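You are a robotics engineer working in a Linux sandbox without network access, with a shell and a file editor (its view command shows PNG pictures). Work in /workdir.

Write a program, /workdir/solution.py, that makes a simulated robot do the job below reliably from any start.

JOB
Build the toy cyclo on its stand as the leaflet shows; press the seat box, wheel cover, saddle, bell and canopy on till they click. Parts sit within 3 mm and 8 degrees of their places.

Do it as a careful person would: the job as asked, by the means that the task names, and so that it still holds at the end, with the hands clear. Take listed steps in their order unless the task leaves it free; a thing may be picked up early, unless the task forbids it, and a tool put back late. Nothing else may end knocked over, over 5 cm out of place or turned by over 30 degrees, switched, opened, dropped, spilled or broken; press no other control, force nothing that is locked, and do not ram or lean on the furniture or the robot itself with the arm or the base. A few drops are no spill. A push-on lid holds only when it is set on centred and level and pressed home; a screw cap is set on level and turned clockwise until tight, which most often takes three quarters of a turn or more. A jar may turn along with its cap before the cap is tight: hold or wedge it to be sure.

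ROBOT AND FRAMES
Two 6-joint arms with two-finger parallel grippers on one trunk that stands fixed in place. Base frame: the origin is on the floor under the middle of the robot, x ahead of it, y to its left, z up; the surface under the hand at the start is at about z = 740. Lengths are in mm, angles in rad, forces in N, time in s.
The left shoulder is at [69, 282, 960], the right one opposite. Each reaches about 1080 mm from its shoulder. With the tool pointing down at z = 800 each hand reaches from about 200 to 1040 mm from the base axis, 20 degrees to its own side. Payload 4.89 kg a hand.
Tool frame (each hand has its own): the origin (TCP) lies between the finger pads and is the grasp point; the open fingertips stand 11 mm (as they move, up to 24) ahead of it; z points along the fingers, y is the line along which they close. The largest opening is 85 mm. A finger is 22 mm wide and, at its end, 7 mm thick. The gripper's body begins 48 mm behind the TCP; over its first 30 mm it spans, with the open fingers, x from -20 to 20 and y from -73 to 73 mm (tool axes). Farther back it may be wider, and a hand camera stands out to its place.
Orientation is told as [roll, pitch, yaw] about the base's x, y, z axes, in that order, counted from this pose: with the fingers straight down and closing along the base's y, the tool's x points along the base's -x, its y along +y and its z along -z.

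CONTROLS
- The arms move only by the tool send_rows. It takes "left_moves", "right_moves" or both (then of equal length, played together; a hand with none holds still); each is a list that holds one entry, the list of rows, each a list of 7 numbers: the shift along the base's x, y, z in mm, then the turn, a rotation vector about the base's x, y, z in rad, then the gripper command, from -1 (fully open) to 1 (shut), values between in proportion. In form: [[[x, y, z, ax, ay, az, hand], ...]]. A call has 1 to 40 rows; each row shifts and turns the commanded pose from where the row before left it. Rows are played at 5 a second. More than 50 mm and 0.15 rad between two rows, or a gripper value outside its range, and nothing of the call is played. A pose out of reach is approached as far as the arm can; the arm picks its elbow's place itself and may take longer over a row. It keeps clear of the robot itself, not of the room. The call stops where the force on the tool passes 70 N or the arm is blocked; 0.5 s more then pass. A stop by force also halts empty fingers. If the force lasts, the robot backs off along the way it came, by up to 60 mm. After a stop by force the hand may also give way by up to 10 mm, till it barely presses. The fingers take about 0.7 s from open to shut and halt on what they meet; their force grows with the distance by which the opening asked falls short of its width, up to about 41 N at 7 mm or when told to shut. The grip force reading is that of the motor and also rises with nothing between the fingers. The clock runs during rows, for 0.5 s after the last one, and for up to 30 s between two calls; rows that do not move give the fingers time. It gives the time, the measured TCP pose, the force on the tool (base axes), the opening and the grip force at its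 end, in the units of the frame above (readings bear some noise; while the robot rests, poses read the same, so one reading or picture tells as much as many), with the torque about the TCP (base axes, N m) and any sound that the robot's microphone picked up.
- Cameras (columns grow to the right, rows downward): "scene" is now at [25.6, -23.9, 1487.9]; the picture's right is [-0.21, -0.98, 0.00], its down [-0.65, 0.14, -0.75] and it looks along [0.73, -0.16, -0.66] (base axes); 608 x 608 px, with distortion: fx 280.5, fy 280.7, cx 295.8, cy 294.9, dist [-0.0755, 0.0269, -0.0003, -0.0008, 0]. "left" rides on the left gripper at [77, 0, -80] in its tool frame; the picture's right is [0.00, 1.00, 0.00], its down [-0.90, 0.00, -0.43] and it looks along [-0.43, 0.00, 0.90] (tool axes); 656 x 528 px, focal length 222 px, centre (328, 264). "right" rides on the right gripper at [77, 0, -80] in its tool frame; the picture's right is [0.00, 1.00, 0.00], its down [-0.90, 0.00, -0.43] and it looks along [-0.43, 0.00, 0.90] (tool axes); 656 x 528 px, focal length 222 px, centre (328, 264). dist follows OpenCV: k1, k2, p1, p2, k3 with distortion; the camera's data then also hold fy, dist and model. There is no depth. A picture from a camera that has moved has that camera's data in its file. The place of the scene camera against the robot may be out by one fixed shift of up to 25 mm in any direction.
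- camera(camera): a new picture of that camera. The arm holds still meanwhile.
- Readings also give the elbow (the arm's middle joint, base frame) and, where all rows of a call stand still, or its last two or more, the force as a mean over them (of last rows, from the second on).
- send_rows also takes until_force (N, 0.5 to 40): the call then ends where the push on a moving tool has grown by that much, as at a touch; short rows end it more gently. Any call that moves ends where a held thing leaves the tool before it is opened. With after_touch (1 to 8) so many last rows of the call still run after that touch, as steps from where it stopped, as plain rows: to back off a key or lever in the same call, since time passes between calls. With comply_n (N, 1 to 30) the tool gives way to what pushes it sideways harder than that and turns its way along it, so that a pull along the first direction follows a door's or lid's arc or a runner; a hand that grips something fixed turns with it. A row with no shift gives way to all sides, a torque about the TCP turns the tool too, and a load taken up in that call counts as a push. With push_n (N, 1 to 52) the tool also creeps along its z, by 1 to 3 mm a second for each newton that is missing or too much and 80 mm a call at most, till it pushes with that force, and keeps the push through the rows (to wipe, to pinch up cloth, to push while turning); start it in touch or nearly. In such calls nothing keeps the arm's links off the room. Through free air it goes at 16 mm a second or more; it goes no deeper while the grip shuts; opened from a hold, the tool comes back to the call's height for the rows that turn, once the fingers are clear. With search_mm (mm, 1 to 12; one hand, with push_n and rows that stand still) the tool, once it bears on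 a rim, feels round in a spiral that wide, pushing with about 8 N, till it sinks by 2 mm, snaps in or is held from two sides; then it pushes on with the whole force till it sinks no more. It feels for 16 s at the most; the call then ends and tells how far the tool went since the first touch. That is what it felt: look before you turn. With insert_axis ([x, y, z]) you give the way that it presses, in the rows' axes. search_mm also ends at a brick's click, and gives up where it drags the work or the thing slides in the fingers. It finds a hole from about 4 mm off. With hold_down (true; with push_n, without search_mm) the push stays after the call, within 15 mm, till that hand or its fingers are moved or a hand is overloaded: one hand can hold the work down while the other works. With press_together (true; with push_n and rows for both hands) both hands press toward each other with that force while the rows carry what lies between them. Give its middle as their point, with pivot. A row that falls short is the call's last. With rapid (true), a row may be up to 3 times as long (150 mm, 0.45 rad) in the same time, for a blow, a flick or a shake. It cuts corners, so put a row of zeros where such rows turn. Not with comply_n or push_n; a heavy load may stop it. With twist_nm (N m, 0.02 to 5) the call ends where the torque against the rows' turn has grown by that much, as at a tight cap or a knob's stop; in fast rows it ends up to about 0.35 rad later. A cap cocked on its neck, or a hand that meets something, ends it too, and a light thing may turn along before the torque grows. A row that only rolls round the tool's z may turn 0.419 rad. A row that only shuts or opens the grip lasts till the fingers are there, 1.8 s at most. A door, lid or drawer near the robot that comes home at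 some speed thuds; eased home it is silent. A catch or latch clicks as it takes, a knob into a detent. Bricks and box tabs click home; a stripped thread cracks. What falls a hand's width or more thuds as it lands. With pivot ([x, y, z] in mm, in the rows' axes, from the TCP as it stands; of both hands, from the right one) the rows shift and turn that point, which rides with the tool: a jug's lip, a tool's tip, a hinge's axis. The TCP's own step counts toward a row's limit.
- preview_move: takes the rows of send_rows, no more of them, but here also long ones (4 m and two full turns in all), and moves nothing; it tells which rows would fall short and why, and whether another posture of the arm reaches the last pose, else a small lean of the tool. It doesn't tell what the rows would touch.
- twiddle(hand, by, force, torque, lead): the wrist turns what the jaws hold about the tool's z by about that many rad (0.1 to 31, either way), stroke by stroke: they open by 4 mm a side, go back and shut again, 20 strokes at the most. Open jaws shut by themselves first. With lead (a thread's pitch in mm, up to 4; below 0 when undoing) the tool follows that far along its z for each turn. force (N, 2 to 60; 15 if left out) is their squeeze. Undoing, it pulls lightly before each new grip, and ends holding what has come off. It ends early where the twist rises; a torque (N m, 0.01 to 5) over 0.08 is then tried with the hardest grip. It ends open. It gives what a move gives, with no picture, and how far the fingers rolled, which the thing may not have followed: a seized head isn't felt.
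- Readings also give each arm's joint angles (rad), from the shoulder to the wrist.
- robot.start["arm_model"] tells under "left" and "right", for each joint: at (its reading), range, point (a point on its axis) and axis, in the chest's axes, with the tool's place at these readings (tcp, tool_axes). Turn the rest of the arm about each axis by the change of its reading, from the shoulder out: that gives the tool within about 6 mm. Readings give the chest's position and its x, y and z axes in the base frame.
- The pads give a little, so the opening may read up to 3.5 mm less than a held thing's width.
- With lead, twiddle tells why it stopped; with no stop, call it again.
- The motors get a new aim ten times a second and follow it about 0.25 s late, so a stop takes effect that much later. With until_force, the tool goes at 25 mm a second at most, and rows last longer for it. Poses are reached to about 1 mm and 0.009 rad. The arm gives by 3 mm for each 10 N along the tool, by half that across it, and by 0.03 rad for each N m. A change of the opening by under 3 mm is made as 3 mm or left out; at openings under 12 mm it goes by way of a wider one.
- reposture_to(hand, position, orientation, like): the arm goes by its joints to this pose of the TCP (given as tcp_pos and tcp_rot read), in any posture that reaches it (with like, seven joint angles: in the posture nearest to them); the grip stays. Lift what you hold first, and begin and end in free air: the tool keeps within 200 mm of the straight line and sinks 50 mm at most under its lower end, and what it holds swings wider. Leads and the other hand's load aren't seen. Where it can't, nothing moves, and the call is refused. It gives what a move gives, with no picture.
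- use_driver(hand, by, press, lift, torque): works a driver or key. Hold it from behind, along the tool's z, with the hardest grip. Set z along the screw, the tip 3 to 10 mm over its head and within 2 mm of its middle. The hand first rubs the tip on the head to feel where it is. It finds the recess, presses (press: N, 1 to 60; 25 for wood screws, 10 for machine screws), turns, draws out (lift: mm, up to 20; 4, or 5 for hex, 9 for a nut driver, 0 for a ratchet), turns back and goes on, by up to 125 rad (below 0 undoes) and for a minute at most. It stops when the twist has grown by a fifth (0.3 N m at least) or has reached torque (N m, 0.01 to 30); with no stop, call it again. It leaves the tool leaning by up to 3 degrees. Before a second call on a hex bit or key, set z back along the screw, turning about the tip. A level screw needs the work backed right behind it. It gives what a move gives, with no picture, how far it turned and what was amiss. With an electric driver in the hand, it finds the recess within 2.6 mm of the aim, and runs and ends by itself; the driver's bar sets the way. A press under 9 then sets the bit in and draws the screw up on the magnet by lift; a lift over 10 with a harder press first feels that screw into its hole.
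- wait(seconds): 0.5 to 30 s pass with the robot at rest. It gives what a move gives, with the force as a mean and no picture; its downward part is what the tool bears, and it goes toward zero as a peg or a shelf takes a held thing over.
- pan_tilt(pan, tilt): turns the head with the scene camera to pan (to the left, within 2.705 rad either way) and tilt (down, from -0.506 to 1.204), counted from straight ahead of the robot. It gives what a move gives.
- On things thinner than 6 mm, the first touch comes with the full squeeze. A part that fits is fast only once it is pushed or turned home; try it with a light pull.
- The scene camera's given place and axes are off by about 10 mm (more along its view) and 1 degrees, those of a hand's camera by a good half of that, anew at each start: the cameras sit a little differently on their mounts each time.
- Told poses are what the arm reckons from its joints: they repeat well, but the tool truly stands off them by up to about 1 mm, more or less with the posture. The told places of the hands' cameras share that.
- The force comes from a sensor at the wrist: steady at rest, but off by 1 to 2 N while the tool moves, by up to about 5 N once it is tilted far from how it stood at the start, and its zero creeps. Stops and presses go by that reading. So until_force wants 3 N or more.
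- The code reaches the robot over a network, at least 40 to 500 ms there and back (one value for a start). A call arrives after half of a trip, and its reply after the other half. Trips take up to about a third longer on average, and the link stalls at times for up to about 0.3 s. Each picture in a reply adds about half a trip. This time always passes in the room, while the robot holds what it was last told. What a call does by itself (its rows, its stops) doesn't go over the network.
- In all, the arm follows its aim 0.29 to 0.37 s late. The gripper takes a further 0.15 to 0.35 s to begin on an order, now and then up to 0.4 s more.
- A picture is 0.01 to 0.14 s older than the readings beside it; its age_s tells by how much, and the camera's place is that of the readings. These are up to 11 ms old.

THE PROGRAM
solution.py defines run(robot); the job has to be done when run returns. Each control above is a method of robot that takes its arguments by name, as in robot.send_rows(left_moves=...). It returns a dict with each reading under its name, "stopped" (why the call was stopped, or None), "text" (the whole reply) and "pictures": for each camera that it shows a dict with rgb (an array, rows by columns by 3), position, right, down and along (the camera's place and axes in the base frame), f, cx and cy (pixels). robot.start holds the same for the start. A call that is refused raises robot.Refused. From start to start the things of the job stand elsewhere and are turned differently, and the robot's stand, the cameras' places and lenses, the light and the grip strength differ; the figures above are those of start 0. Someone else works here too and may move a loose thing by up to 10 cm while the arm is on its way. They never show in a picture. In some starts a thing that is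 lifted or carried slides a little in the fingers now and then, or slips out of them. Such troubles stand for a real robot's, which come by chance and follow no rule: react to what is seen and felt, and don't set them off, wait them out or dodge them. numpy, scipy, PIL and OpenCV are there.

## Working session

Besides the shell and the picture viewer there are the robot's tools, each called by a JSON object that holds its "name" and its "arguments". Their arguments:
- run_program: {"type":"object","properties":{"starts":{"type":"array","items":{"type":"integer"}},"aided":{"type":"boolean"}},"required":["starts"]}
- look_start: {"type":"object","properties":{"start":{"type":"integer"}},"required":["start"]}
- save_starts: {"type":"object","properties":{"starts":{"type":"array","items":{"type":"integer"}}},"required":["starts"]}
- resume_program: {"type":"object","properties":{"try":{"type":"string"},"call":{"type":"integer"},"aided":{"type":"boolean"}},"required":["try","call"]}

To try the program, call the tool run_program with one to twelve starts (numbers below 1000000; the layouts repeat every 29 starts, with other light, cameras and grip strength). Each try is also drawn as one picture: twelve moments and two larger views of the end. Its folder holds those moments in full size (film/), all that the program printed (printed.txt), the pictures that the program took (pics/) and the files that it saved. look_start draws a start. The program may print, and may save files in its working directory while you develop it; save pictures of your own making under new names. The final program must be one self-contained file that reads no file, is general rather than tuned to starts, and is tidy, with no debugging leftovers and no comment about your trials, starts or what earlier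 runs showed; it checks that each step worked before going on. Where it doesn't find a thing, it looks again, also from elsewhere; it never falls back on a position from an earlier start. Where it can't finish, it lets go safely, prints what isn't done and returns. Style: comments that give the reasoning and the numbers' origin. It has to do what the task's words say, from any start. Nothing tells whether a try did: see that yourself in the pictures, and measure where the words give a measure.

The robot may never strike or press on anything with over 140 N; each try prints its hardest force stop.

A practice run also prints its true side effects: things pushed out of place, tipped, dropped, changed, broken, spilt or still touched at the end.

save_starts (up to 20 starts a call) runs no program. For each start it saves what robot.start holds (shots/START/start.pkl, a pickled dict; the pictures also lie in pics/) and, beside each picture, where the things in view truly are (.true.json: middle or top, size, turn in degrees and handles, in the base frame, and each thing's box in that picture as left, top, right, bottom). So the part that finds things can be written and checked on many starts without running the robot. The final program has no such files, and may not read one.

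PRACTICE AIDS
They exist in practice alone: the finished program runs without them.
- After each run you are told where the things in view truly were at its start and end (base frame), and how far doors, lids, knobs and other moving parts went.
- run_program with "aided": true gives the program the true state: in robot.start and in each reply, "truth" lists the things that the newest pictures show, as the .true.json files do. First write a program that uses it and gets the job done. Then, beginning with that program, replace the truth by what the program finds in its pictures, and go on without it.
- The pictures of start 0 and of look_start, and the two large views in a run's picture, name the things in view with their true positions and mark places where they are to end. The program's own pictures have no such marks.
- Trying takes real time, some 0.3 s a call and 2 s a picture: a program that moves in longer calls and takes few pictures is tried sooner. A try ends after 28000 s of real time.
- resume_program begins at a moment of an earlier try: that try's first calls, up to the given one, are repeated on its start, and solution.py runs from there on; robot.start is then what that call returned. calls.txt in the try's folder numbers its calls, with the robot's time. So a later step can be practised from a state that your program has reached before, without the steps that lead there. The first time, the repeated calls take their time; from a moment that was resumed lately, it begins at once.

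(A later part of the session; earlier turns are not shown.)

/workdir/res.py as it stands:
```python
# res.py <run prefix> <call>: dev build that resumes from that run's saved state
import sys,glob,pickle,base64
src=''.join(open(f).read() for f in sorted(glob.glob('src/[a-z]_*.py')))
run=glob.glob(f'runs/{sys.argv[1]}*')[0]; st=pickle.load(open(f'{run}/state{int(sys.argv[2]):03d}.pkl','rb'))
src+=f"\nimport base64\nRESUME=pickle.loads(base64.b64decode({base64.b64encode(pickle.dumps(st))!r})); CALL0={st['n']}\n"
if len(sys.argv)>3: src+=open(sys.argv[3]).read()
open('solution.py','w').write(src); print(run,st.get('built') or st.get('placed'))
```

{"name": "resume_program", "arguments": {"try": "032_start98", "call": 513, "aided": true}}

```text
start 98: the program ran to its end; ended at 1947 s after 354 calls; force stops 0; side effects: none; picture: runs/039_start98/film.png
truly, at the start (base frame, mm): cyclo frame middle [668.0, 25.0, 753.0], turned -123.0 degrees; front wheel pair middle [915.0, 224.0, 786.0], turned -90.0 degrees; pedal crank middle [725.0, 226.0, 786.0], turned -90.0 degrees; single wheel middle [810.0, 226.0, 786.0], turned -90.0 degrees; footrest middle [944.0, -23.0, 760.0], turned -26.0 degrees; handlebar middle [931.0, -517.0, 784.0], turned -95.0 degrees; seat pad middle [675.0, -307.0, 748.0], turned 87.0 degrees; backrest middle [978.0, -328.0, 784.0], turned 17.0 degrees; seat box middle [894.0, -399.0, 759.0], turned -49.0 degrees; wheel cover middle [901.0, -133.0, 761.0], turned -169.0 degrees; saddle middle [873.0, -674.0, 753.0], turned 84.0 degrees; bell middle [716.0, -577.0, 748.0], turned -137.0 degrees; canopy middle [966.0, 89.0, 749.0], turned -4.0 degrees
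truly, at the end (base frame, mm): cyclo frame middle [771.0, -144.0, 797.0], turned -90.0 degrees; front wheel pair middle [770.0, -68.0, 795.0], turned -90.0 degrees; pedal crank middle [770.0, -173.0, 795.0], turned 87.0 degrees; single wheel middle [771.0, -263.0, 795.0], turned -90.0 degrees; footrest middle [771.0, -7.0, 820.0], turned -90.0 degrees; handlebar middle [771.0, -129.0, 844.0], turned -90.0 degrees; seat pad middle [771.0, -61.0, 838.0], turned -180.0 degrees; backrest middle [770.0, -91.0, 874.0], turned -90.0 degrees; seat box middle [770.0, -70.0, 820.0], turned -90.0 degrees; wheel cover middle [771.0, -263.0, 821.0], turned -90.0 degrees; saddle middle [770.0, -171.0, 834.0], turned -89.0 degrees; bell middle [771.0, -129.0, 888.0], turned 97.0 degrees; canopy middle [770.0, -57.0, 917.0], turned -90.0 degrees
79/55
bell: the bell isn't fast
   [720] seat bell [-0.65 -0.86  2.43] [-0.67  0.19  0.45] sup 0.80/59
bell: the bell isn't fast
[720] bell: right via [ 630. -175.  740.] [  0.   0. -45.] w=17.9 open 38/38 tilt 0/0 cost 1.5 at [ 770. -130.] (1.5s)
   [724] find bell (1 views, 3t, 2s) area 0.51 edges 0.68/46 [ 771.3 -133.9  900.9] [180.    0.  -68.6] mid [ 771. -134.  893.] {'centre': [770.0, -130.0, 888.0], 'yaw': 97.0, 'tilt': 0}
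bell: the bell isn't where it was
   [731] find bell (3 views, 3t, 4s) area 0.69 edges 0.58/127 [ 771.5 -130.   880.2] [  0.    0.1 -88.3] mid [ 772. -130.  888.] {'centre': [770.0, -130.0, 888.0], 'yaw': 97.0, 'tilt': 0}
   [745] seat bell [-0.19 -0.91  2.13] [-1.09  0.07  0.04] sup 0.83/56
bell: the bell isn't fast
   [760] seat bell [-0.15 -0.45  1.59] [-0.59  0.47  0.05] sup 0.83/56
bell: the bell isn't fast
   [775] seat bell [-0.12 -1.02  2.32] [-0.4   0.65 -0.16] sup 0.80/57
bell: the bell isn't fast
[775] bell: right via [ 630. -175.  740.] [0. 0. 0.] w=17.9 open 38/38 tilt 0/0 cost 1.5 at [ 770. -130.] (1.8s)
   [779] find bell (1 views, 3t, 2s) area 0.60 edges 0.72/30 [ 771.5 -119.8  892.2] [-90.   60.  179.9] mid [ 771. -128.  892.] {'centre': [771.0, -130.0, 888.0], 'yaw': 98.0, 'tilt': 0}
bell: the bell isn't where it was
   [786] find bell (3 views, 3t, 5s) area 0.65 edges 0.65/123 [ 771.6 -129.9  880.3] [  0.    0.1 -88.6] mid [ 772. -130.  889.] {'centre': [771.0, -130.0, 888.0], 'yaw': 98.0, 'tilt': 0}
   [793] find canopy (3 views, 6t, 5s) area 0.20 edges 0.31/14 [1121.1  -91.9  767.5] [-94.1  -4.8  -3.9] mid [1122.  -82.  767.] {'centre': [770.0, -57.0, 917.0], 'yaw': -90.0, 'tilt': 4}
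   [814] find canopy (8 views, 6t, 8s) area 0.72 edges 0.82/1162 [770.8 -51.6 907.1] [-0.3  4.2 89.7] mid [771. -51. 917.] {'centre': [770.0, -57.0, 917.0], 'yaw': -90.0, 'tilt': 4}
   [822] find canopy (3 views, 6t, 4s) area 0.76 edges 0.94/1433 [771.  -57.5 907.5] [  0.1  -4.2 -90.3] mid [771. -57. 917.] {'centre': [770.0, -57.0, 917.0], 'yaw': -90.0, 'tilt': 4}
   [836] seat bell [-0.16 -0.82  2.16] [-0.48  0.3   0.06] sup 0.82/56
bell: the bell isn't fast
   [851] seat bell [-0.15 -1.17  2.48] [-0.66  0.3  -0.08] sup 0.83/55
bell: the bell isn't fast
   [866] seat bell [-0.1  -0.91  2.02] [-1.23  0.28 -0.04] sup 0.83/56
bell: the bell isn't fast
gave up on the bell
Not done: bell, canopy.
calls 867 sim 1947s real 803s off: ['seat pad [0.8 1.1 1.3] tilt 0', 'backrest [-0.2  3.8  1.2] tilt 4', 'canopy [-0.2  6.3 -0.8] tilt 4']
```

```bash
cd /workdir; python3 res.py 032_start99 473
```

```text
runs/032_start99 ['frame', 'front wheel pair', 'pedal crank', 'single wheel', 'seat box', 'wheel cover', 'footrest', 'saddle', 'seat pad']
```

{"name": "resume_program", "arguments": {"try": "032_start99", "call": 473, "aided": true}}

```text
start 99: the program ran to its end; ended at 1311 s after 118 calls; force stops 0; side effects: none; picture: runs/040_start99/film.png
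truly, at the start (base frame, mm): cyclo frame middle [767.0, 156.0, 753.0], turned -18.0 degrees; front wheel pair middle [815.0, 325.0, 786.0], turned -90.0 degrees; pedal crank middle [625.0, 326.0, 786.0], turned -90.0 degrees; single wheel middle [710.0, 326.0, 786.0], turned -90.0 degrees; footrest middle [512.0, -119.0, 760.0], turned -40.0 degrees; handlebar middle [749.0, -415.0, 784.0], turned -69.0 degrees; seat pad middle [791.0, -202.0, 748.0], turned -133.0 degrees; backrest middle [813.0, -275.0, 784.0], turned -116.0 degrees; seat box middle [545.0, -321.0, 759.0], turned 48.0 degrees; wheel cover middle [896.0, -369.0, 761.0], turned 77.0 degrees; saddle middle [520.0, -222.0, 753.0], turned -113.0 degrees; bell middle [695.0, -244.0, 748.0], turned -161.0 degrees; canopy middle [841.0, -51.0, 749.0], turned 140.0 degrees
truly, at the end (base frame, mm): cyclo frame middle [670.0, -45.0, 797.0], turned -90.0 degrees; front wheel pair middle [669.0, 31.0, 795.0], turned -90.0 degrees; pedal crank middle [670.0, -72.0, 795.0], turned -90.0 degrees; single wheel middle [670.0, -164.0, 795.0], turned -90.0 degrees; footrest middle [671.0, 93.0, 820.0], turned -90.0 degrees; handlebar middle [670.0, -30.0, 844.0], turned -90.0 degrees; seat pad middle [671.0, 38.0, 837.0], turned 179.0 degrees; backrest middle [670.0, 6.0, 873.0], turned -90.0 degrees; seat box middle [670.0, 30.0, 819.0], turned -90.0 degrees; wheel cover middle [670.0, -163.0, 821.0], turned -90.0 degrees; saddle middle [670.0, -71.0, 834.0], turned -90.0 degrees; bell middle [670.0, -30.0, 888.0], turned -82.0 degrees; canopy middle [853.0, -64.0, 749.0], turned 147.0 degrees; leaflet middle [1062.0, -34.0, 873.0], turned -90.0 degrees
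ROUGH via [ 735.  -360.1  752. ] [ -78.4   75.2 -142.1] w=66.136016690582 open 85/85 tilt 0/0 cost 3.1 at [781. -61.] (2.9s)
handlebar: not where it was: canopy
   [490] find canopy (3 views, 1, 0s) area 0.84 edges 0.90/681 [849.8 -52.4 740.1] [  0.   -0.  140.2] mid [850. -52. 750.] {'centre': [850.0, -53.0, 749.0], 'yaw': 140.0, 'tilt': 0}
[490] handlebar: left via [ 505.  -141.5  741.9] [  0.  11. -90.] w=19.8 open 27/40 tilt 44/34 cost 8.6 at [781. -61.] (9.7s)
   [494] find handlebar (1 views, 4t, 1s) area 0.94 edges 0.65/129 [781.4 -60.  749.8] [-76.8  78.3  -5.4] mid [795. -18. 752.] {'centre': [795.0, -19.0, 754.0], 'yaw': 171.0, 'tilt': 88}
   [515] find handlebar (3 views, 4t, 3s) area 0.52 edges 0.81/399 [ 504.7 -139.3  740.1] [  0.3   0.  -89.7] mid [ 504. -139.  785.] {'centre': [504.0, -140.0, 784.0], 'yaw': 90.0, 'tilt': 0}
[515] handlebar: right FINAL w=19.8 open 40/40 tilt 0/0 cost 2.1 at [ 505. -139.] (0.5s)
   [527] SLID [0.08 0.56 4.14] [-0.12 -0.09  0.03] shift [ 0.12  0.04 -0.17] sup 0.50/14 0.74/53 0.74/52 0.74/50 0.30/-20 0.59/29 of 161
[535] bell: right FINAL w=17.9 open 32/38 tilt 0/0 cost 1.9 at [ 696. -244.] (0.9s)
   HEARD 560 snap 8
[561] backrest: right FINAL w=53.8 open 74/74 tilt 0/0 cost 0.9 at [ 812. -277.] (0.1s)
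[580] canopy: right FINAL w=53.8 open 74/74 tilt 0/0 cost 1.3 at [850. -52.] (0.1s)
   HEARD 589 thud 
   STOP 589 stopped in row 16 (right hand): the held thing left the tool; the commanded pose is now the measured [849.2 -52.3 769.3] [  0.2  -0.  140.5]
canopy: stopped in row 16 (right hand): the held thing left the tool; the commanded pose is now the measured one
Traceback (most recent call last):
  File "solution.py", line 2220, in run
    try: _run(_spy)
         ~~~~^^^^^^
  File "solution.py", line 2104, in run
    job.build()
    ~~~~~~~~~^^
  File "solution.py", line 2084, in build
    self.advance(name)
    ~~~~~~~~~~~~^^^^^^
  File "solution.py", line 2186, in _adv
    if not j.load: pickle.dump(dict({k: getattr(j, k) for k in _KEYS}, arms=[(a.mount, a.grip) for a in j.arms], n=_spy.n), open(f'state{_spy.n:03d}.pkl', 'wb'))
                   ~~~~~~~~~~~^^^^^^^^^^^^^^^^^^^^^^^^^^^^^^^^^^^^^^^^^^^^^^^^^^^^^^^^^^^^^^^^^^^^^^^^^^^^^^^^^^^^^^^^^^^^^^^^^^^^^^^^^^^^^^^^^^^^^^^^^^^^^^^^^^^
_pickle.PicklingError: Can't pickle <class '<run_path>.Grasp'>: import of module '<run_path>' failed
calls 591 sim 1311s real 228s off: ['front wheel pair [-1.  -1.4  0.5] tilt 45', 'canopy [ 183.  -101.5 -168.6] tilt 0']
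```

```bash
cd /workdir && ls && wc -l src/*.py && ls runs | tail -20
```

```text
ba.py
ba2.py
ba3.py
chk.py
col.py
cov.py
cov_d0.txt
cov_d1.txt
cov_n0.txt
cov_n1.txt
dev.py
e1.py
e2.py
ed1.py
ed2.py
ed3.py
ex.py
ex0.py
fit8.pkl
layouts.pkl
lib0.py
lib1.py
lk.py
lp.py
lv.py
mk.sh
models.py
mont.py
o1.txt
o2.txt
p.out
p1.py
p2.py
p3.py
p4.py
p5.py
pics
poses29.pkl
poses32.pkl
poses34.pkl
poses36.pkl
poses37.pkl
poses40.pkl
poses42.pkl
poses45.pkl
poses51.pkl
poses52.pkl
r1.py
r2.py
r3.py
r4.py
r5.py
res.py
runs
sb.py
shots
solution.py
src
src_old
src_v1
src_v2
src_v3
src_v4
src_v5
src_v6
src_v7
st.pkl
st2.pkl
start0
sv.py
sv2.py
t1.py
t10.py
t11.py
t12.py
t13.py
t14.py
t15.py
t16.py
t17.py
t18.py
t19.py
t2.py
t20.py
t21.py
t22.py
t23.py
t24.py
t25.py
t26.py
t27.py
t28.py
t29.py
t3.py
t30.py
t31.py
t32.py
t33.py
t34.py
t35.py
t36.py
t4.py
t5.py
t6.py
t7.py
t8.py
t9.py
tab.py
tv.py
v
   232 src/a_geom.py
    14 src/b_paint.py
   159 src/c_parts.py
   228 src/d_vision.py
   295 src/e_find.py
   162 src/f_arm.py
   259 src/g_plan.py
   760 src/h_job.py
   119 src/z_dev.py
  2228 total
031_start90
031_start91
031_start92
031_start93
031_start94
032_start100
032_start95
032_start96
032_start97
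032_start98
032_start99
033_start101
033_start102
034_start100
035_start97
036_start96
037_start96
038_start95
039_start98
040_start99
```

```bash
cd /workdir && cat src/h_job.py
```

```text
# ----------------------------------------------------------------------------
# The job
# ----------------------------------------------------------------------------

SURVEY_Z = TABLE_Z + 320  # the fingertips pass 40 mm above the leaflet
# x, y and forward pitch of the survey's pictures; each sees about 480 mm along x and 1000 along y.
SURVEY = {"left": [(520, 100, 0), (760, 100, 0.2), (760, 380, 0.2), (520, 380, 0)],
          "right": [(520, -170, 0), (760, -170, 0.2), (760, -480, 0.2), (520, -480, 0)]}
SURVEY_OFFSETS = ((0, 0), (-60, -50), (40, 50))  # what one survey misses, the next sees from elsewhere
# Plainly coloured things first: what is known can't be mistaken for the next thing.
SEARCH_ORDER = ("leaflet", "loaded rack", "frame", "wheel cover", "seat pad", "canopy", "handlebar",
                "backrest", "seat box", "saddle", "footrest", "bell")
MOUNT_SHIFT, MOUNT_TURN = (4, 4, 8), 0.012  # how far a hand camera may sit from its told place
REGRASP_COST = 1.5  # as bad as a tilt of 35 degrees
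ENTRY = PEG_HEIGHT + 3  # a part this far above its place is just clear of the pegs
LANDING = 9.2  # this far above its place rests a part that has missed its pegs or its grooves
CLICK_TRAVEL = 0.8  # a push fit rests about this far above its place till it clicks
PUSHES = (8, 12, 16, 22, 30, 40, 52)  # N; push fits take 5 to 45
HOLD_POINT = (-22, 0, 27.8)  # on the seat box, in front of its square peg
FORK_WIDTH, COVER_WIDTH = 39.8, 46.8  # of the cyclo's rear, without and with the wheel cover
REAR_LIFTED = 3.1 * DEG  # the frame's tilt when it rests on top of the stand's rear peg
BACKREST_TOE = np.array([22.1, 0, 44])  # the foot's front edge, over which the canopy's weight tips it
ATTEMPTS = 20  # steps for one part; one that has fallen on its back takes four


class Load:
    """The part in a hand."""

    def __init__(self, name, hop, T):
        self.name, self.hop, self.arm, self.width = name, hop, hop.arm, hop.arm.opening
        # The pads centre the part and turn it square to them; it keeps only its place in their plane.
        off = inv(self.arm.tool) @ T @ hop.grasp.tool
        self.settled = pose(off[:3, 3] * (1, 0, 1), rot(rotvec(off) * Y)) @ inv(hop.grasp.tool)
        self.grip = self.settled  # its pose in the tool's axes: as last measured, and as it lay before that
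        self.has_slid = False
        self.recognised = True

    @property
    def pose(self):
        return self.arm.tool @ self.grip

    def move(self, T, **options):
        return self.arm.move(T @ inv(self.grip), **options)

    def correct_height(self, by):
        """One picture tells little of a slide along its line of sight; a height that was felt tells the rest."""
        sight = apply(self.grip, SHAPES[self.name].middle) - CAMERA_IN_TOOL
        self.grip = self.settled = shifted(self.grip, sight * by / min(self.arm.tool[2, :3] @ sight, -0.5 * norm(sight)))


class Job:
    def __init__(self, robot):
        self.sounds = []  # heard during the present step
        self.arms = [Arm(robot, side, self.sounds) for side in ("left", "right")]
        self.poses = {}  # of all that is known
        self.table = None  # the sides of an area that surely is table
        self.load = None
        self.placed = []  # the parts that sit in their places
        self.clicked = []
        self.presses = dict.fromkeys(CLICKING, 0)
        self.doubtful = False  # whether the cyclo is due for an inspection
        self.sagging = None  # the canopy's pose while it hangs forward
        self.lost = {}  # parts that have strayed: where each was last, and whether it has fallen
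        self.reachable = {}  # the poses at which loose parts were last checked for being hemmed in
        self.failed = {name: [] for name in PLACES}  # grasps

    def other(self, arm):
        return self.arms[arm is self.arms[0]]

    def arm_for(self, point):
        """The nearer hand of those that reach a point from straight above."""
        tools = [pose(point + up * Z, TOOL_DOWN) for up in (20, 130)]
        return min(self.arms, key=lambda arm: (any(arm.joints(T) is None for T in tools), norm(arm.tool[:3, 3] - point)))

    def without(self, name):
        return {other: T for other, T in self.poses.items() if other != name}

    def room(self, without=None):
        return Room(self.without(without))

    def place(self, name):
        return self.poses["stand"] @ pose(CYCLO_ON_STAND + PLACES[name], AXLE_AT_REST if name in IN_RACK else np.eye(3))

    def in_rack(self, name):
        return name in IN_RACK and offset(name, self.poses[name], self.poses["rack"] @ IN_RACK[name])[0] < 8

    def freedom(self, name, shift):
        """How a thing may differ from its pose; one in the rack can slide and turn on its axle."""
        T = self.poses[name]
        if name in self.placed:
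            return Freedom([name], 1.5, 0.03, pose(apply(T, SHAPES[name].middle)))
        if self.in_rack(name):
            return Freedom([name], (0.7, 2, 0.7), (0.01, 0.05, 0.02), T)
        return loose_freedom(name, T, shift)

    # ---- Moving ------------------------------------------------------------

    def travel(self, arm, goal):
        load = self.load if self.load and self.load.arm is arm else None
        way = self.room(load and load.name).way(arm, goal, self.other(arm), load and (SHAPES[load.name], load.grip))
        if way is None:
            raise Trouble(f"no free way for the {arm.side} arm")
        if load:  # at half speed, so that a part that slips out doesn't fly or roll far
            way = [T for A, B in itertools.pairwise([arm.tool] + way) for T in (between(A, B, 0.5), B)]
        arm.follow(way)

    def park(self, arm):
        home = pose((400, arm.outside * 490, SURVEY_Z), TOOL_DOWN)
        if gap(arm.tool, home)[0] > 20:
            self.travel(arm, home)

    def look_at(self, arm, point, distance, yaw):
        """A picture of a point, from straight above if the arm reaches there, else from nearer the shoulder."""
        outward = unit((point - arm.base) * (1, 1, 0))
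        room = self.room()
        for pitch, more in itertools.product((0, 0.25, 0.5, 0.75), (0, 60)):
            axes = rot(pitch * np.cross(outward, Z)) @ rot(yaw * Z) @ TOOL_DOWN
            T = pose(point + axes @ (40, 0, -distance - more), axes)  # aslant, so that the sides show too
            if arm.joints(T) is not None and room.way(arm, T, self.other(arm)):
                self.travel(arm, T)
                return [arm.look()]
        return []

    def look_round(self, point, distance, yaws):
        """Pictures of a point from several sides, by the nearer hand."""
        arm = min(self.arms, key=lambda a: norm(a.base - point))
        self.park(self.other(arm))
        arm.set_opening(FULL_OPENING)
        return [view for yaw in yaws for view in self.look_at(arm, point, distance, yaw)]

    # ---- Looking -----------------------------------------------------------

    def survey(self, by):
        """Pictures of the whole table, taken above all that can stand on it."""
        views = []
        for arm in self.arms[::-1]:
            arm.move(pose((460, arm.outside * 490, SURVEY_Z), TOOL_DOWN))
        for arm in self.arms:
            for x, y, pitch in SURVEY[arm.side]:
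                arm.move(pose((x + by[0], y + by[1], SURVEY_Z), rot(-pitch * Y) @ TOOL_DOWN))
                views.append(arm.look())
        return views

    def canvases(self, views):
        return [Canvas(view, self.poses) for view in views]

    def calibrate(self, views, names, reaches):
        """Fits the cameras' mounts together with the named things."""
        for view in views:
            view.mount = next(arm.mount for arm in self.arms if arm.side == view.side)
        mounts = [Freedom([view for view in views if view.side == arm.side], MOUNT_SHIFT, MOUNT_TURN) for arm in self.arms]
        self.poses.update(fit(views, {name: self.poses[name] for name in names},
                              mounts + [self.freedom(name, 8) for name in names], reaches)[0])
        for arm, mount in zip(self.arms, mounts):
            arm.mount = arm.mount @ mount.motion

    def recognise(self, canvases, name, fallen=False):
        """Searches pictures for a thing, first in the ways in which it is likely to lie; tells whether it was found."""
        rests, expected = resting_poses(name), []
        if name not in PLACES:
            trials = [(rests[:1], False)] * 2  # the search is a random one
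        elif fallen:  # it may even have fallen into place
            trials = [(rests, True)]
            expected = [self.place(name)] + ([self.poses["rack"] @ IN_RACK[name]] if name in IN_RACK else [])
        else:  # only the saddle is laid out on its side
            trials = [(rests[:1], False), (rests, False)][name == "saddle":]
        for sides, tumbled in trials:
            seen = find(canvases, name, self.without(name), sides, tumbled, expected)
            if seen and seen.plausible:
                if name == "loaded rack":
                    self.poses.update({"rack": seen.pose} | {part: seen.pose @ T for part, T in IN_RACK.items()})
                else:
                    self.poses[name] = seen.pose
                return True
        return False

    def take_stock(self):
        """Finds everything, and measures how the hand cameras truly sit."""
        missing = list(SEARCH_ORDER)
        for by in SURVEY_OFFSETS:
            views = self.survey(by)
            if "stand" not in self.poses:
                # The stand is large enough to be found before the cameras are calibrated.
                seen = find(self.canvases(views), "stand", {}, resting_poses("stand")[:1])
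                if not seen:
                    continue
                self.poses["stand"] = seen.pose
                self.calibrate(views, ["stand"], (14, 9, 5, 3))
            canvases = self.canvases(views)
            if not self.recognise(canvases, "stand"):
                del self.poses["stand"]
                continue
            missing = [name for name in missing if not self.recognise(canvases, name)]
            if not missing:
                break
        if not {"stand", "leaflet", "rack"} <= set(self.poses):
            raise Trouble("the stand, the rack or the leaflet isn't to be seen")
        self.table = ConvexHull(self.room().points[:, :2]).equations
        # Only pictures with the hand turned tell a shifted camera from a shifted table.
        middle = apply(self.poses["stand"], SHAPES["stand"].middle)
        for arm in self.arms[::-1]:
            self.park(self.other(arm))
            for yaw in (1.5, -1.5):
                views += self.look_at(arm, middle, 130, yaw)
        self.calibrate(views, [name for name in self.poses if name != "leaflet"], (10, 6, 3, 2))

    def lose(self, name, fallen):
        self.lost[name] = apply(self.poses.pop(name), SHAPES[name].middle), fallen
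        if name in self.placed:
            self.placed.remove(name)

    def take_roll(self, canvases, names, fallen):
        """Counts as lost those of the named parts that show neither their borders nor their paints; gives them."""
        views = [canvas.view for canvas in canvases]
        support = fit(views, self.poses, [self.freedom(name, 2.5) for name in names], (6, 4, 2))[1] if names else {}
        doubted = [name for name in names if support[name].share < 0.33 and support[name].borders > 30]
        gone = [name for name in doubted
                if sighting(canvases, name, self.without(name), self.poses[name], self.freedom(name, 2.5)).paint_share < 0.25]
        for name in gone:
            self.lose(name, fallen)
        return gone

    def near(self, point, reach):
        return [name for name in PLACES if name in self.poses and norm(self.poses[name][:3, 3] - point) < reach]

    def seek_at(self, name, point, fallen):
        """Looks closely for a part round a point; tells whether it was found."""
        spot = np.r_[point[:2], TABLE_Z + 20]
        canvases = self.canvases(self.look_round(spot, 190, (1.4, 0, -1.4)))
        if not (canvases and self.recognise(canvases, name, fallen)):
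            return False
        self.lost.pop(name, None)
        if fallen:  # it may have knocked others over
            self.take_roll(canvases, [other for other in self.near(spot, 200) if other != name], True)
        return True

    def seek(self, name):
        """Looks for a part that isn't where it was: round that place, then all over the table."""
        last, fallen = self.lost.get(name, (None, False))
        if last is not None and self.seek_at(name, last, fallen):
            return
        for by in SURVEY_OFFSETS:
            for arm in self.arms:
                self.park(arm)
                arm.set_opening(FULL_OPENING)
            seen = find(self.canvases(self.survey(by)), name, self.poses, resting_poses(name), True)
            if seen and self.seek_at(name, apply(seen.pose, SHAPES[name].middle), True):
                return
            if seen and seen.plausible:
                self.poses[name] = seen.pose
                self.lost.pop(name, None)
                return
        raise Trouble(f"the {name} isn't to be seen")

    def review(self, view, name):
        """Checks in a close picture that a part and its neighbours lie as planned; someone may have moved one."""
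        canvases, planned, known = self.canvases([view]), self.poses[name], self.without(name)
        stands = upright(planned) and planned[2, 3] < resting_poses(name)[0][2, 3] + 3
        if self.in_rack(name):
            seen = sighting(canvases, name, known, planned, self.freedom(name, 2.5))
        elif stands:
            seen = find(canvases, name, known, resting_poses(name)[:1], False, [planned])
        else:
            canvases[0].narrow_to(apply(planned, SHAPES[name].middle), SHAPES[name].radius + 10)
            seen = find(canvases, name, known, resting_poses(name), True, [planned])
        distance, angle = offset(name, seen.pose, planned)
        if seen.paint_share + seen.support.share > 0.6:
            self.poses[name] = most_alike(name, seen.pose, planned)
        if self.poses[name] is planned or distance > 15 or angle > 0.6:  # one picture may not tell its ends apart
            self.lose(name, not stands)
            raise Trouble(f"the {name} isn't where it was")
        neighbours = [other for other in self.near(view.camera[:3, 3], 330) if other != name and other not in self.placed]
        if gone := self.take_roll(canvases, neighbours, False):
            raise Trouble(f"not where it was: {', '.join(gone)}")
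        if distance > 3 or angle > 0.1:
            raise Trouble(f"the {name} lies otherwise than planned")

    def sight(self, view, name, T, freedom, reaches):
        """Fits a part together with the cyclo so far. Gives its pose, how its base seems shifted, and its support.

        That shift holds the arm's own error of up to 1 mm, which so drops out, and the parts' play on their pegs.
< truncated lines 284-426 >
...     arm, tool = hop.arm, hop.start.part @ hop.grasp.tool
        self.park(self.other(arm))
        if hop.start.opening < arm.opening - 3:
            arm.set_opening(hop.start.opening)
        self.travel(arm, shifted(tool, LOOK_BACK * hop.start.out))
        arm.set_opening(hop.start.opening)
        return arm.look()

    def grasp(self, name, hop, T):
        """Goes down round the part at T, has a last look from there, and shuts the fingers."""
        arm, tool = hop.arm, T @ hop.grasp.tool
        arm.move(shifted(tool, 50 * hop.start.out))
        try:
            if arm.move(tool, step=5, until_force=5):
                raise Trouble(f"the fingers met something on their way to the {name}")
            if name not in self.placed:
                fitted, support = fit([arm.look()], self.poses, [self.freedom(name, 1.5)], (5, 3, 2))
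                if support[name].share > 0.33:
                    T = most_alike(name, fitted[name], T)
                if gap(arm.tool, T @ hop.grasp.tool)[0] > 0.8:
                    arm.move(T @ hop.grasp.tool)
            arm.set_opening(0)
            if not (arm.opening > 1.5 if hop.grasp.rough else -3.5 < arm.opening - hop.grasp.width < 2):
                raise Trouble(f"the fingers closed to {arm.opening:.0f} mm, not {hop.grasp.width:.0f}, on the {name}")
        except Trouble:
            self.back_out(arm, hop.start.opening, hop.start.out)
            raise
        self.load = Load(name, hop, T)

    def back_out(self, arm, opening, out):
        arm.set_opening(opening)
        arm.move(shifted(arm.tool, LOOK_BACK * out), step=15)

    def let_go(self, stop):
        load, self.load = self.load, None
        self.poses[load.name] = stop.part
        self.back_out(load.arm, stop.opening, stop.out)

    def carry_over(self, goal):
        """Lifts the held part clear and carries it over a goal; gives its height there."""
        load, room = self.load, self.room(without=self.load.name)
        if not self.in_rack(load.name) and (by := room.sidestep(load)).any():
            load.move(shifted(load.pose, 2 * Z))
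            load.move(shifted(load.pose, by), step=5, until_force=8)
        load.move(shifted(load.pose, room.rise(load.name, load.pose) * Z), step=12)
        height = room.rise(load.name, goal)
        self.travel(load.arm, shifted(goal, height * Z) @ inv(load.grip))
        return height

    def set_down(self, stop):
        name, rough = self.load.name, self.load.hop.grasp.rough
        self.carry_over(stop.part)
        if not rough:
            self.measure_grip()
        self.load.move(shifted(stop.part, 10 * Z), step=8, until_force=5)
        self.load.move(shifted(stop.part, -1.5 * Z), step=1, until_force=3)
        self.let_go(stop)
        if rough or not upright(stop.part) and not self.in_rack(name):
            self.lose(name, True)  # it may have rolled or tipped

    def line_up(self, place, height):
        """Brings the held part just over its pegs; gives its place as this arm sees it."""
        load = self.load
        for _ in range(4):
            seen = self.measure_grip() @ place
            if not load.recognised:
                raise Trouble(f"the {load.name} isn't recognised in the fingers")
            distance, angle = gap(load.pose, shifted(seen, height * Z))
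            load.move(shifted(seen, height * Z))
            entry = ENTRY + 3 * load.has_slid
            if height != entry:
                height = entry
                load.move(shifted(seen, height * Z), step=6, until_force=5)
            elif distance < 1.5 and angle < 1.5 * DEG:
                break
        return seen

    def lower(self, seen):
        """Lowers the held part onto its pegs; tells whether it went on."""
        load = self.load
        for force in (4, 6):  # the first touch may be a peg's chamfer
            load.move(shifted(seen, CLICK_TRAVEL * (load.name in CLICKING) * Z), step=1.5, until_force=force)
            above = (load.pose - seen)[2, 3]
            if above < 3:
                break
        else:
            if load.has_slid:
                load.correct_height(LANDING - above)
            return False
        if load.name == "bell" and load.has_slid:  # it is too small to be measured surely; only its click is proof
            self.push(load.arm, 22)
            return "snap" in self.sounds
        return True

    def put_on(self, stop):
        """Puts the held part in its place; if it lands on top of its pegs, tries a little aside."""
        name, arm = self.load.name, self.load.arm
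        height = self.carry_over(stop.part)
        for aside in ((0, 0), (0, 0), (1.2, 0), (-1.2, 0), (0, 1.2), (0, -1.2)):
            seen = self.line_up(shifted(stop.part, (*aside, 0)), height)
            if self.lower(seen):
                break
            height = ENTRY + 6
            self.load.move(shifted(seen, height * Z), step=6)
        else:
            self.doubtful = "frame" in self.placed
            raise Trouble(f"the {name} doesn't go onto its pegs")
        if name == "canopy":  # let go, it would tip forward; the grip bears 30 N along the pads
            self.push(arm, 30)
            self.wedge_backrest(seen)
        self.placed.append(name)
        self.let_go(stop)
        self.check_seat(arm.look(), name)

    def pinch_rear(self):
        """Pinches the cyclo at the single wheel's axle, if there is room.

        That brings the frame over its rear post, and centres the axle, which is just as long as the fork is wide.
        A millimetre off centre, the wheel's hub lies under the cover's foot, and the cover pops off again.
        """
        width, height = (COVER_WIDTH, 20) if "wheel cover" in self.placed else (FORK_WIDTH, -5)
        tips = self.poses["stand"] @ pose(CYCLO_ON_STAND + PLACES["single wheel"] + height * Z)
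        arm = self.arm_for(tips[:3, 3])
        tools = [tips @ pose(fingertip(width) * Z, rot(yaw * Z) @ TOOL_DOWN) for yaw in (0, np.pi)]
        tools = [T for T in tools if self.room().clearance(hand_solids(round(width + 16)), T)[0] > 2]
        if not tools:
            return
        tool = min(tools, key=lambda T: gap(T, arm.tool)[1])
        self.park(self.other(arm))
        arm.set_opening(width + 16)
        self.travel(arm, shifted(tool, LOOK_BACK * Z))
        if not arm.move(tool, step=5, until_force=5):
            arm.set_opening(width - 3)
        self.back_out(arm, width + 16, Z)

    def wedge_backrest(self, seen):
        """Twists the held canopy, so that the backrest's foot wedges between its two pegs.

        Left loose, the backrest tips forward under the canopy's weight, by the 4 degrees that its
        play allows, and that puts the canopy 6 mm out. The play takes up 1 degree of the twist,
        and the arm's give the rest.
        """
        self.load.arm.send(np.zeros((4, 6)), push_n=4)
        T = turned(seen, -3 * DEG * Z, apply(seen, CLICKING["canopy"]))
        self.load.move(shifted(T, -0.6 * seen[:3, 0] + (self.load.pose - seen)[2, 3] * Z))

    def right_canopy(self):
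        place = self.poses["canopy"]
        hop = self.room(without="canopy").best_hop(self.arms, "canopy", place, [place], final=True)
        if not hop:
            raise Trouble("no grasp reaches the canopy")
        self.check_seat(self.approach(hop), "canopy")
        if self.sagging is not None:
            self.grasp("canopy", hop, self.sagging)
            try:
                seen = self.measure_grip() @ place
                self.load.move(seen, step=2)
                self.wedge_backrest(seen)
            finally:
                self.let_go(hop.end)
            self.check_seat(hop.arm.look(), "canopy")

    def has_snapped(self):
        return self.sounds[-1:] == ["snap"]

    def push(self, arm, most):
        """Raises the push step by step till the click."""
        for force in PUSHES:
            if force <= most and not self.has_snapped():
                arm.send(np.zeros((4, 6)), push_n=force)

    def touch(self, arm, name, point):
        """Sets the shut fingertips on a point of a part, their narrow side along the cyclo."""
        axes = [self.poses["stand"][:3, :3] @ rot(yaw * Z) @ TOOL_DOWN for yaw in (np.pi / 2, -np.pi / 2)]
        tool = pose(apply(self.place(name), point) + fingertip(0) * Z, min(axes, key=lambda a: a[0, 0]))
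        arm.set_opening(0)
        self.travel(arm, shifted(tool, 25 * Z))
        arm.move(shifted(tool, 12 * Z))
        if not arm.move(shifted(tool, -4 * Z), step=1.5, until_force=3) or (arm.tool - tool)[2, 3] > 6:
            self.lose(name, True)
            raise Trouble(f"the {name} isn't felt at its height")

    def press_home(self, name):
        """Presses a part with the fingertips till it clicks; if it has popped off again, with all force."""
        arm = self.arm_for(apply(self.place(name), CLICKING[name]))
        pressing = []
        try:
            if name == "wheel cover":
                # It lies 56 mm behind the stand's rear post, so a push on it would lever the frame's front up.
                holder = min(self.arms, key=lambda a: a.outside * self.poses["stand"][1, 0])
                arm = self.other(holder)
                pressing.append(holder)
                self.touch(holder, "seat box", HOLD_POINT)
                holder.send(np.zeros((5, 6)), push_n=25, hold_down=True)
            else:
                self.park(self.other(arm))
            pressing.append(arm)
            self.touch(arm, name, CLICKING[name])
            self.push(arm, max(PUSHES))
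            if self.presses[name]:
                arm.send(np.zeros((4, 6)), push_n=max(PUSHES))
            self.presses[name] += 1
        finally:
            for one in reversed(pressing):
                one.move(shifted(one.tool, 60 * Z), step=12)
        if "snap" not in self.sounds or name == "canopy":
            arm.set_opening(FULL_OPENING)
            self.check_seat(arm.look(), name)
        if not self.has_snapped():
            raise Trouble(f"the {name} isn't fast")

    def take_off(self, name):
        """Lays a part aside that won't get fast, for a fresh start."""
        self.presses[name] = 0
        self.placed.remove(name)
        self.carry(name, aside=True)

    def carry(self, name, aside=False):
        """One carry of a part toward its place."""
        self.clicked = [other for other in self.clicked if other != name]
        hop = self.plan(name, aside)
        if name == "wheel cover" and hop.final:
            self.pinch_rear()
        self.review(self.approach(hop), name)
        try:
            self.grasp(name, hop, self.poses[name])
            self.put_on(hop.end) if hop.final else self.set_down(hop.end)
        except Trouble:
            self.failed[name].append(hop.grasp)
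            raise

    def empty_hand(self):
        """After a trouble: a part that is still held goes back to where it came from."""
        load, arm = self.load, self.load.arm
        arm.send(np.zeros((3, 6)))
        if arm.opening > max(load.width - 4, 1):
            self.set_down(load.hop.start)
        else:
            self.poses[load.name], self.load = load.pose, None
            self.lose(load.name, True)
            arm.move(shifted(arm.tool, LOOK_BACK * way_out(arm.tool)), step=15)

    # ---- The whole ---------------------------------------------------------

    def undone(self):
        return [name for name in PLACES if name not in self.placed or name in CLICKING and name not in self.clicked
                or name == "canopy" and self.sagging is not None] + ["frame"] * self.doubtful

    def advance(self, name):
        """The next step for a part."""
        if self.load:
            self.empty_hand()
        elif self.lost or name not in self.poses:
            self.seek(next(iter(self.lost), name))
        elif self.doubtful:
            self.inspect()
        elif name not in self.placed:
            distance, angle = offset(name, self.poses[name], self.place(name))
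            if distance < 2.5 and angle < 4 * DEG:
                self.poses[name] = self.place(name)
                self.placed.append(name)
            elif early := self.hemmed_in():
                self.carry(early, aside=True)
            else:
                self.carry(name)
        elif name in self.clicked:
            self.right_canopy()
        elif self.presses[name] < 3:
            self.press_home(name)
        else:
            self.take_off(name)

    def book_sounds(self, name):
        """A snap has fastened the part in hand; a pop has freed the last one that was fastened."""
        for sound in self.sounds:
            if sound == "pop":
                del self.clicked[-1:]
            elif sound == "snap" and name in CLICKING and name not in self.clicked:
                self.clicked.append(name)
        self.sounds.clear()

    def inspect(self):
        """A look at the whole cyclo from both sides."""
        views = self.look_round(apply(self.place("frame"), (70, 0, 60)), 150, (0, 3))
        front_post = self.poses["stand"] @ pose(CYCLO_ON_STAND * Z)

        def evidence(tilt):
            poses = {name: turned(self.poses[name], -tilt * front_post[:3, 1], front_post[:3, 3]) for name in self.placed}
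            support = fit(views, self.poses | poses, [Freedom(self.placed, 1, (0.005, 0.005, 0.02), front_post)])[1]
            return sum(one.evidence for one in support.values())

        if evidence(REAR_LIFTED) > evidence(0):
            self.pinch_rear()
            raise Trouble("the cyclo's rear was off its post")
        self.doubtful = False
        if views and "canopy" in self.placed:
            self.check_seat(views[0], "canopy")
        self.take_roll(self.canvases(views), [name for name in self.placed if name != "canopy"], True)

    def build(self):
        self.take_stock()
        steps = dict.fromkeys(PLACES, 0)
        while undone := self.undone():
            name = undone[0]
            steps[name] += 1
            if steps[name] > ATTEMPTS:
                raise Trouble(f"gave up on the {name}")
            try:
                try:
                    self.advance(name)
                finally:
                    self.book_sounds(name)
                if name != "frame" and not self.undone():
                    self.doubtful = True
            except Trouble as trouble:
                print(f"{name}: {trouble}")

    def withdraw(self):
        """Sets down what is still held and takes both hands clear."""
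        for step in [self.empty_hand] * bool(self.load) + [functools.partial(self.park, arm) for arm in self.arms]:
            try:
                step()
            except Trouble as trouble:
                print(trouble)


def run(robot):
    job = Job(robot)
    try:
        job.build()
    except Trouble as trouble:
        print(trouble)
    if job.table is not None:
        job.withdraw()
    print(f"Not done: {', '.join(job.undone())}." if job.undone() else "The cyclo is built.")
```

```bash
cd /workdir && sed -n 280,430p src/h_job.py
```

```text
    def sight(self, view, name, T, freedom, reaches):
        """Fits a part together with the cyclo so far. Gives its pose, how its base seems shifted, and its support.

        That shift holds the arm's own error of up to 1 mm, which so drops out, and the parts' play on their pegs.
        """
        base, built = SITS_ON[name], [other for other in self.placed if other != name]
        here = pose(self.place(name)[:3, 3])
        freedoms = [freedom, Freedom(["stand"] + built, 1.0, 0.002, here),
                    Freedom(built, (0.5, 0.5, 0), (0, 0, 0.004), here)]
        if base in ("handlebar", "backrest"):
            freedoms.append(Freedom([base], (0.5, 0.5, 0), (0, 0, 0.02), here))
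        poses, support = fit([view], {**self.poses, name: T}, freedoms, reaches)
        return poses[name], poses[base] @ inv(self.poses[base]), support[name]

    def measure_grip(self):
        """Measures how the part lies in the fingers, where it may have slid; gives its base's seeming shift."""
        load, view = self.load, self.load.arm.look()
        tool, down = load.arm.tool, -way_out(load.arm.tool)
        settled = tool @ load.settled

        def supposing(T, spread):
            sliding = Freedom([load.name], (spread, 0.5, spread), (0.01, 0.005 + 0.007 * spread, 0.01), tool)
            return self.sight(view, load.name, T, sliding, (8, 5, 3, 2) if spread > 1 else (5, 3, 2))

        def merit(fitted):
            """Parts slide down; seldom do they go aside by more than 2 mm or turn by more than 2 degrees."""
            slide = fitted[0] @ inv(settled)
            aside = (apply(slide, tool[:3, 3]) - tool[:3, 3]) @ np.cross(tool[:3, 1], down)
            odd = np.log1p(np.square((aside / 2, norm(rotvec(slide)) / (2 * DEG)))).sum()
            return fitted[2].evidence - 0.08 * odd * fitted[2].borders

        T, shift, support = still = supposing(settled, 0.7)
        if support.share < 0.8:
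            canvas = Canvas(view, self.without(load.name))
            canvas.explain(self.without(load.name))
            guesses = [settled, *search_between_pads(canvas, load.name, settled, tool, down)]
            slid = max((supposing(guess, 3) for guess in guesses), key=merit)
            T, shift, support = slid if merit(slid) > merit(still) + 3 + 0.05 * support.borders else still
        load.grip, load.recognised = inv(tool) @ T, support.share > 0.25 or support.borders < 15
        if T is not still[0]:
            load.has_slid |= offset(load.name, load.grip, load.settled)[0] > 2
            load.settled = load.grip
        return shift

    def check_seat(self, view, name):
        """Makes sure that a part that was let go sits in its place."""
        place = self.poses[name]
        toe = apply(self.poses["stand"], CYCLO_ON_STAND + BACKREST_TOE)
        guesses = [turned(place, -sag * DEG * place[:3, 1], toe) for sag in ((0, 3, 6) if name == "canopy" else (0,))]
        resting = [Freedom([name], 2, 0.04, pose(apply(T, SHAPES[name].middle))) for T in guesses]
        T, shift, support = max((self.sight(view, name, *guess, (6, 4, 2)) for guess in zip(guesses, resting)),
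                                key=lambda fitted: fitted[2].evidence)
        distance, angle = offset(name, T, shift @ place)
        if name == "canopy" and support.share > 0.5 and distance < 14:
            forward = (apply(shift @ place, SHAPES[name].middle) - apply(T, SHAPES[name].middle)) @ place[:3, 0]
            self.sagging = T if forward > 2.5 else None
        elif distance > 4 or angle > 7 * DEG or "thud" in self.sounds:
            self.lose(name, True)
        else:
            self.take_roll(self.canvases([view]), [name], True)
        if name not in self.placed:
            raise Trouble(f"the {name} doesn't sit in its place")

    # ---- Planning ----------------------------------------------------------

    def free_spots(self, name, room):
        """Three places for setting a part down: roomy, near, and apart from each other."""
        grid = np.mgrid[380:800:25, -400:400:25].reshape(2, -1).T
        grid = grid[(grid @ self.table[:, :2].T + self.table[:, 2]).max(1) < -SHAPES[name].radius / 2]
        free = np.minimum(cKDTree(room.points[:, :2]).query(grid)[0] - min(SHAPES[name].radius, 65), 70)
        score = free - 0.05 * norm(grid - self.poses[name][:2, 3]) - 0.05 * norm(grid - (550, 0))
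        spots = []
        for k in np.argsort(-score):
            if free[k] > 12 and len(spots) < 3 and all(norm(grid[k] - spot) > 150 for spot in spots):
                spots.append(grid[k])
        return spots

    def hemmed_in(self):
        """A loose part that will be much harder to reach once the parts before it are on the cyclo, or None."""
        later = dict(self.poses)
        for name in PLACES:
            T = later.pop(name, None)
            if T is not None and name not in self.placed and name not in IN_RACK and self.reachable.get(name) is not T:
                self.reachable[name] = T
                then = Room(later).best_hop(self.arms, name, T, [T])
                if not then or then.cost > 4:
                    if self.room(without=name).best_hop(self.arms, name, T, [T], then.cost - 3 if then else np.inf):
                        return name
            later[name] = self.place(name)
        return None

    def plan(self, name, aside):
        """The next carry of a part: straight to its place if a good grasp serves both ends, unless it is to go aside."""
        room, start = self.room(without=name), self.poses[name]
        goals = [self.place(name) @ same for same in SAME_AFTER[name]]
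        spots, rests = self.free_spots(name, room), resting_poses(name)

        def best_hop(start, ends, worst=np.inf, rough=False):
            return room.best_hop(self.arms, name, start, ends, worst, ends is goals, self.failed[name], rough)

        def on_spots(poses):
            poses = [pose((*spot, 0), rot(k * np.pi / 4 * Z)) @ T for spot in spots for k in range(8) for T in poses]
            return [T for T in poses if room.clearance(SHAPES[name].solids, T)[0] > 12]

        def by_way_of_standing(start, worst=np.inf):
            """A carry that stands the part upright, from where it can be put on; wheels go into their rack."""
            if name in IN_RACK:
                ends = [self.poses["rack"] @ IN_RACK[name] @ same @ pose(axes=rot(k * np.pi / 6 * Y))
                        for same in SAME_AFTER[name] for k in range(12)]
            else:
                ends = on_spots(rests[:1])
            while ends and (hop := best_hop(start, ends, worst - 1.2)):
                if best_hop(hop.end.part, goals, worst - hop.cost):
                    return hop
                ends = [end for end in ends if end is not hop.end.part]
            return None

        def by_way_of_leaning(start, worst=np.inf):
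            """A carry that sets the part on an edge, from where it falls upright."""
            return name not in IN_RACK and best_hop(start, on_spots(leaning(name, rests[0])), worst - 1.2)

        if name in ROUND and not upright(start):
            # How it is spun doesn't matter, so it counts as being spun as in its place.
            start = self.poses[name] = most_alike(name, start, goals[0])
        direct = None if aside else best_hop(start, goals)
        if direct and self.in_rack(name) and direct.cost < 9:  # only a crank that hangs askew gains by another hop
            return direct
        worst = direct.cost - REGRASP_COST if direct else np.inf
        if hop := by_way_of_standing(start, worst) or start[2, 2] < 0.9 and by_way_of_leaning(start, worst) or direct:
            return hop
        # Hemmed in or upside down: first into the open, on the side that it lies on if that will do.
        for lean, rest in itertools.product((False, True), sorted(rests, key=lambda rest: -rest[2, :3] @ start[2, :3])):
            hop = best_hop(start, on_spots(leaning(name, rest) if lean else [rest]))
            for end in on_spots([rest]) if hop else ():
                if (hop := hop if lean else best_hop(start, [end])) and (by_way_of_standing(end) or by_way_of_leaning(end)):
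                    return hop
        for above in (0, 8):  # the fingers may reach below it
            if hop := best_hop(start, on_spots([shifted(on_table(name, start), above * Z)]), rough=True):
                return hop
        self.lose(name, True)  # perhaps it was seen wrongly
        raise Trouble(f"no grasp reaches the {name}")

    # ---- Handling ----------------------------------------------------------

    def approach(self, hop):
        """Brings the open hand over a part; gives a picture of it."""
        arm, tool = hop.arm, hop.start.part @ hop.grasp.tool
        self.park(self.other(arm))
        if hop.start.opening < arm.opening - 3:
            arm.set_opening(hop.start.opening)
        self.travel(arm, shifted(tool, LOOK_BACK * hop.start.out))
```

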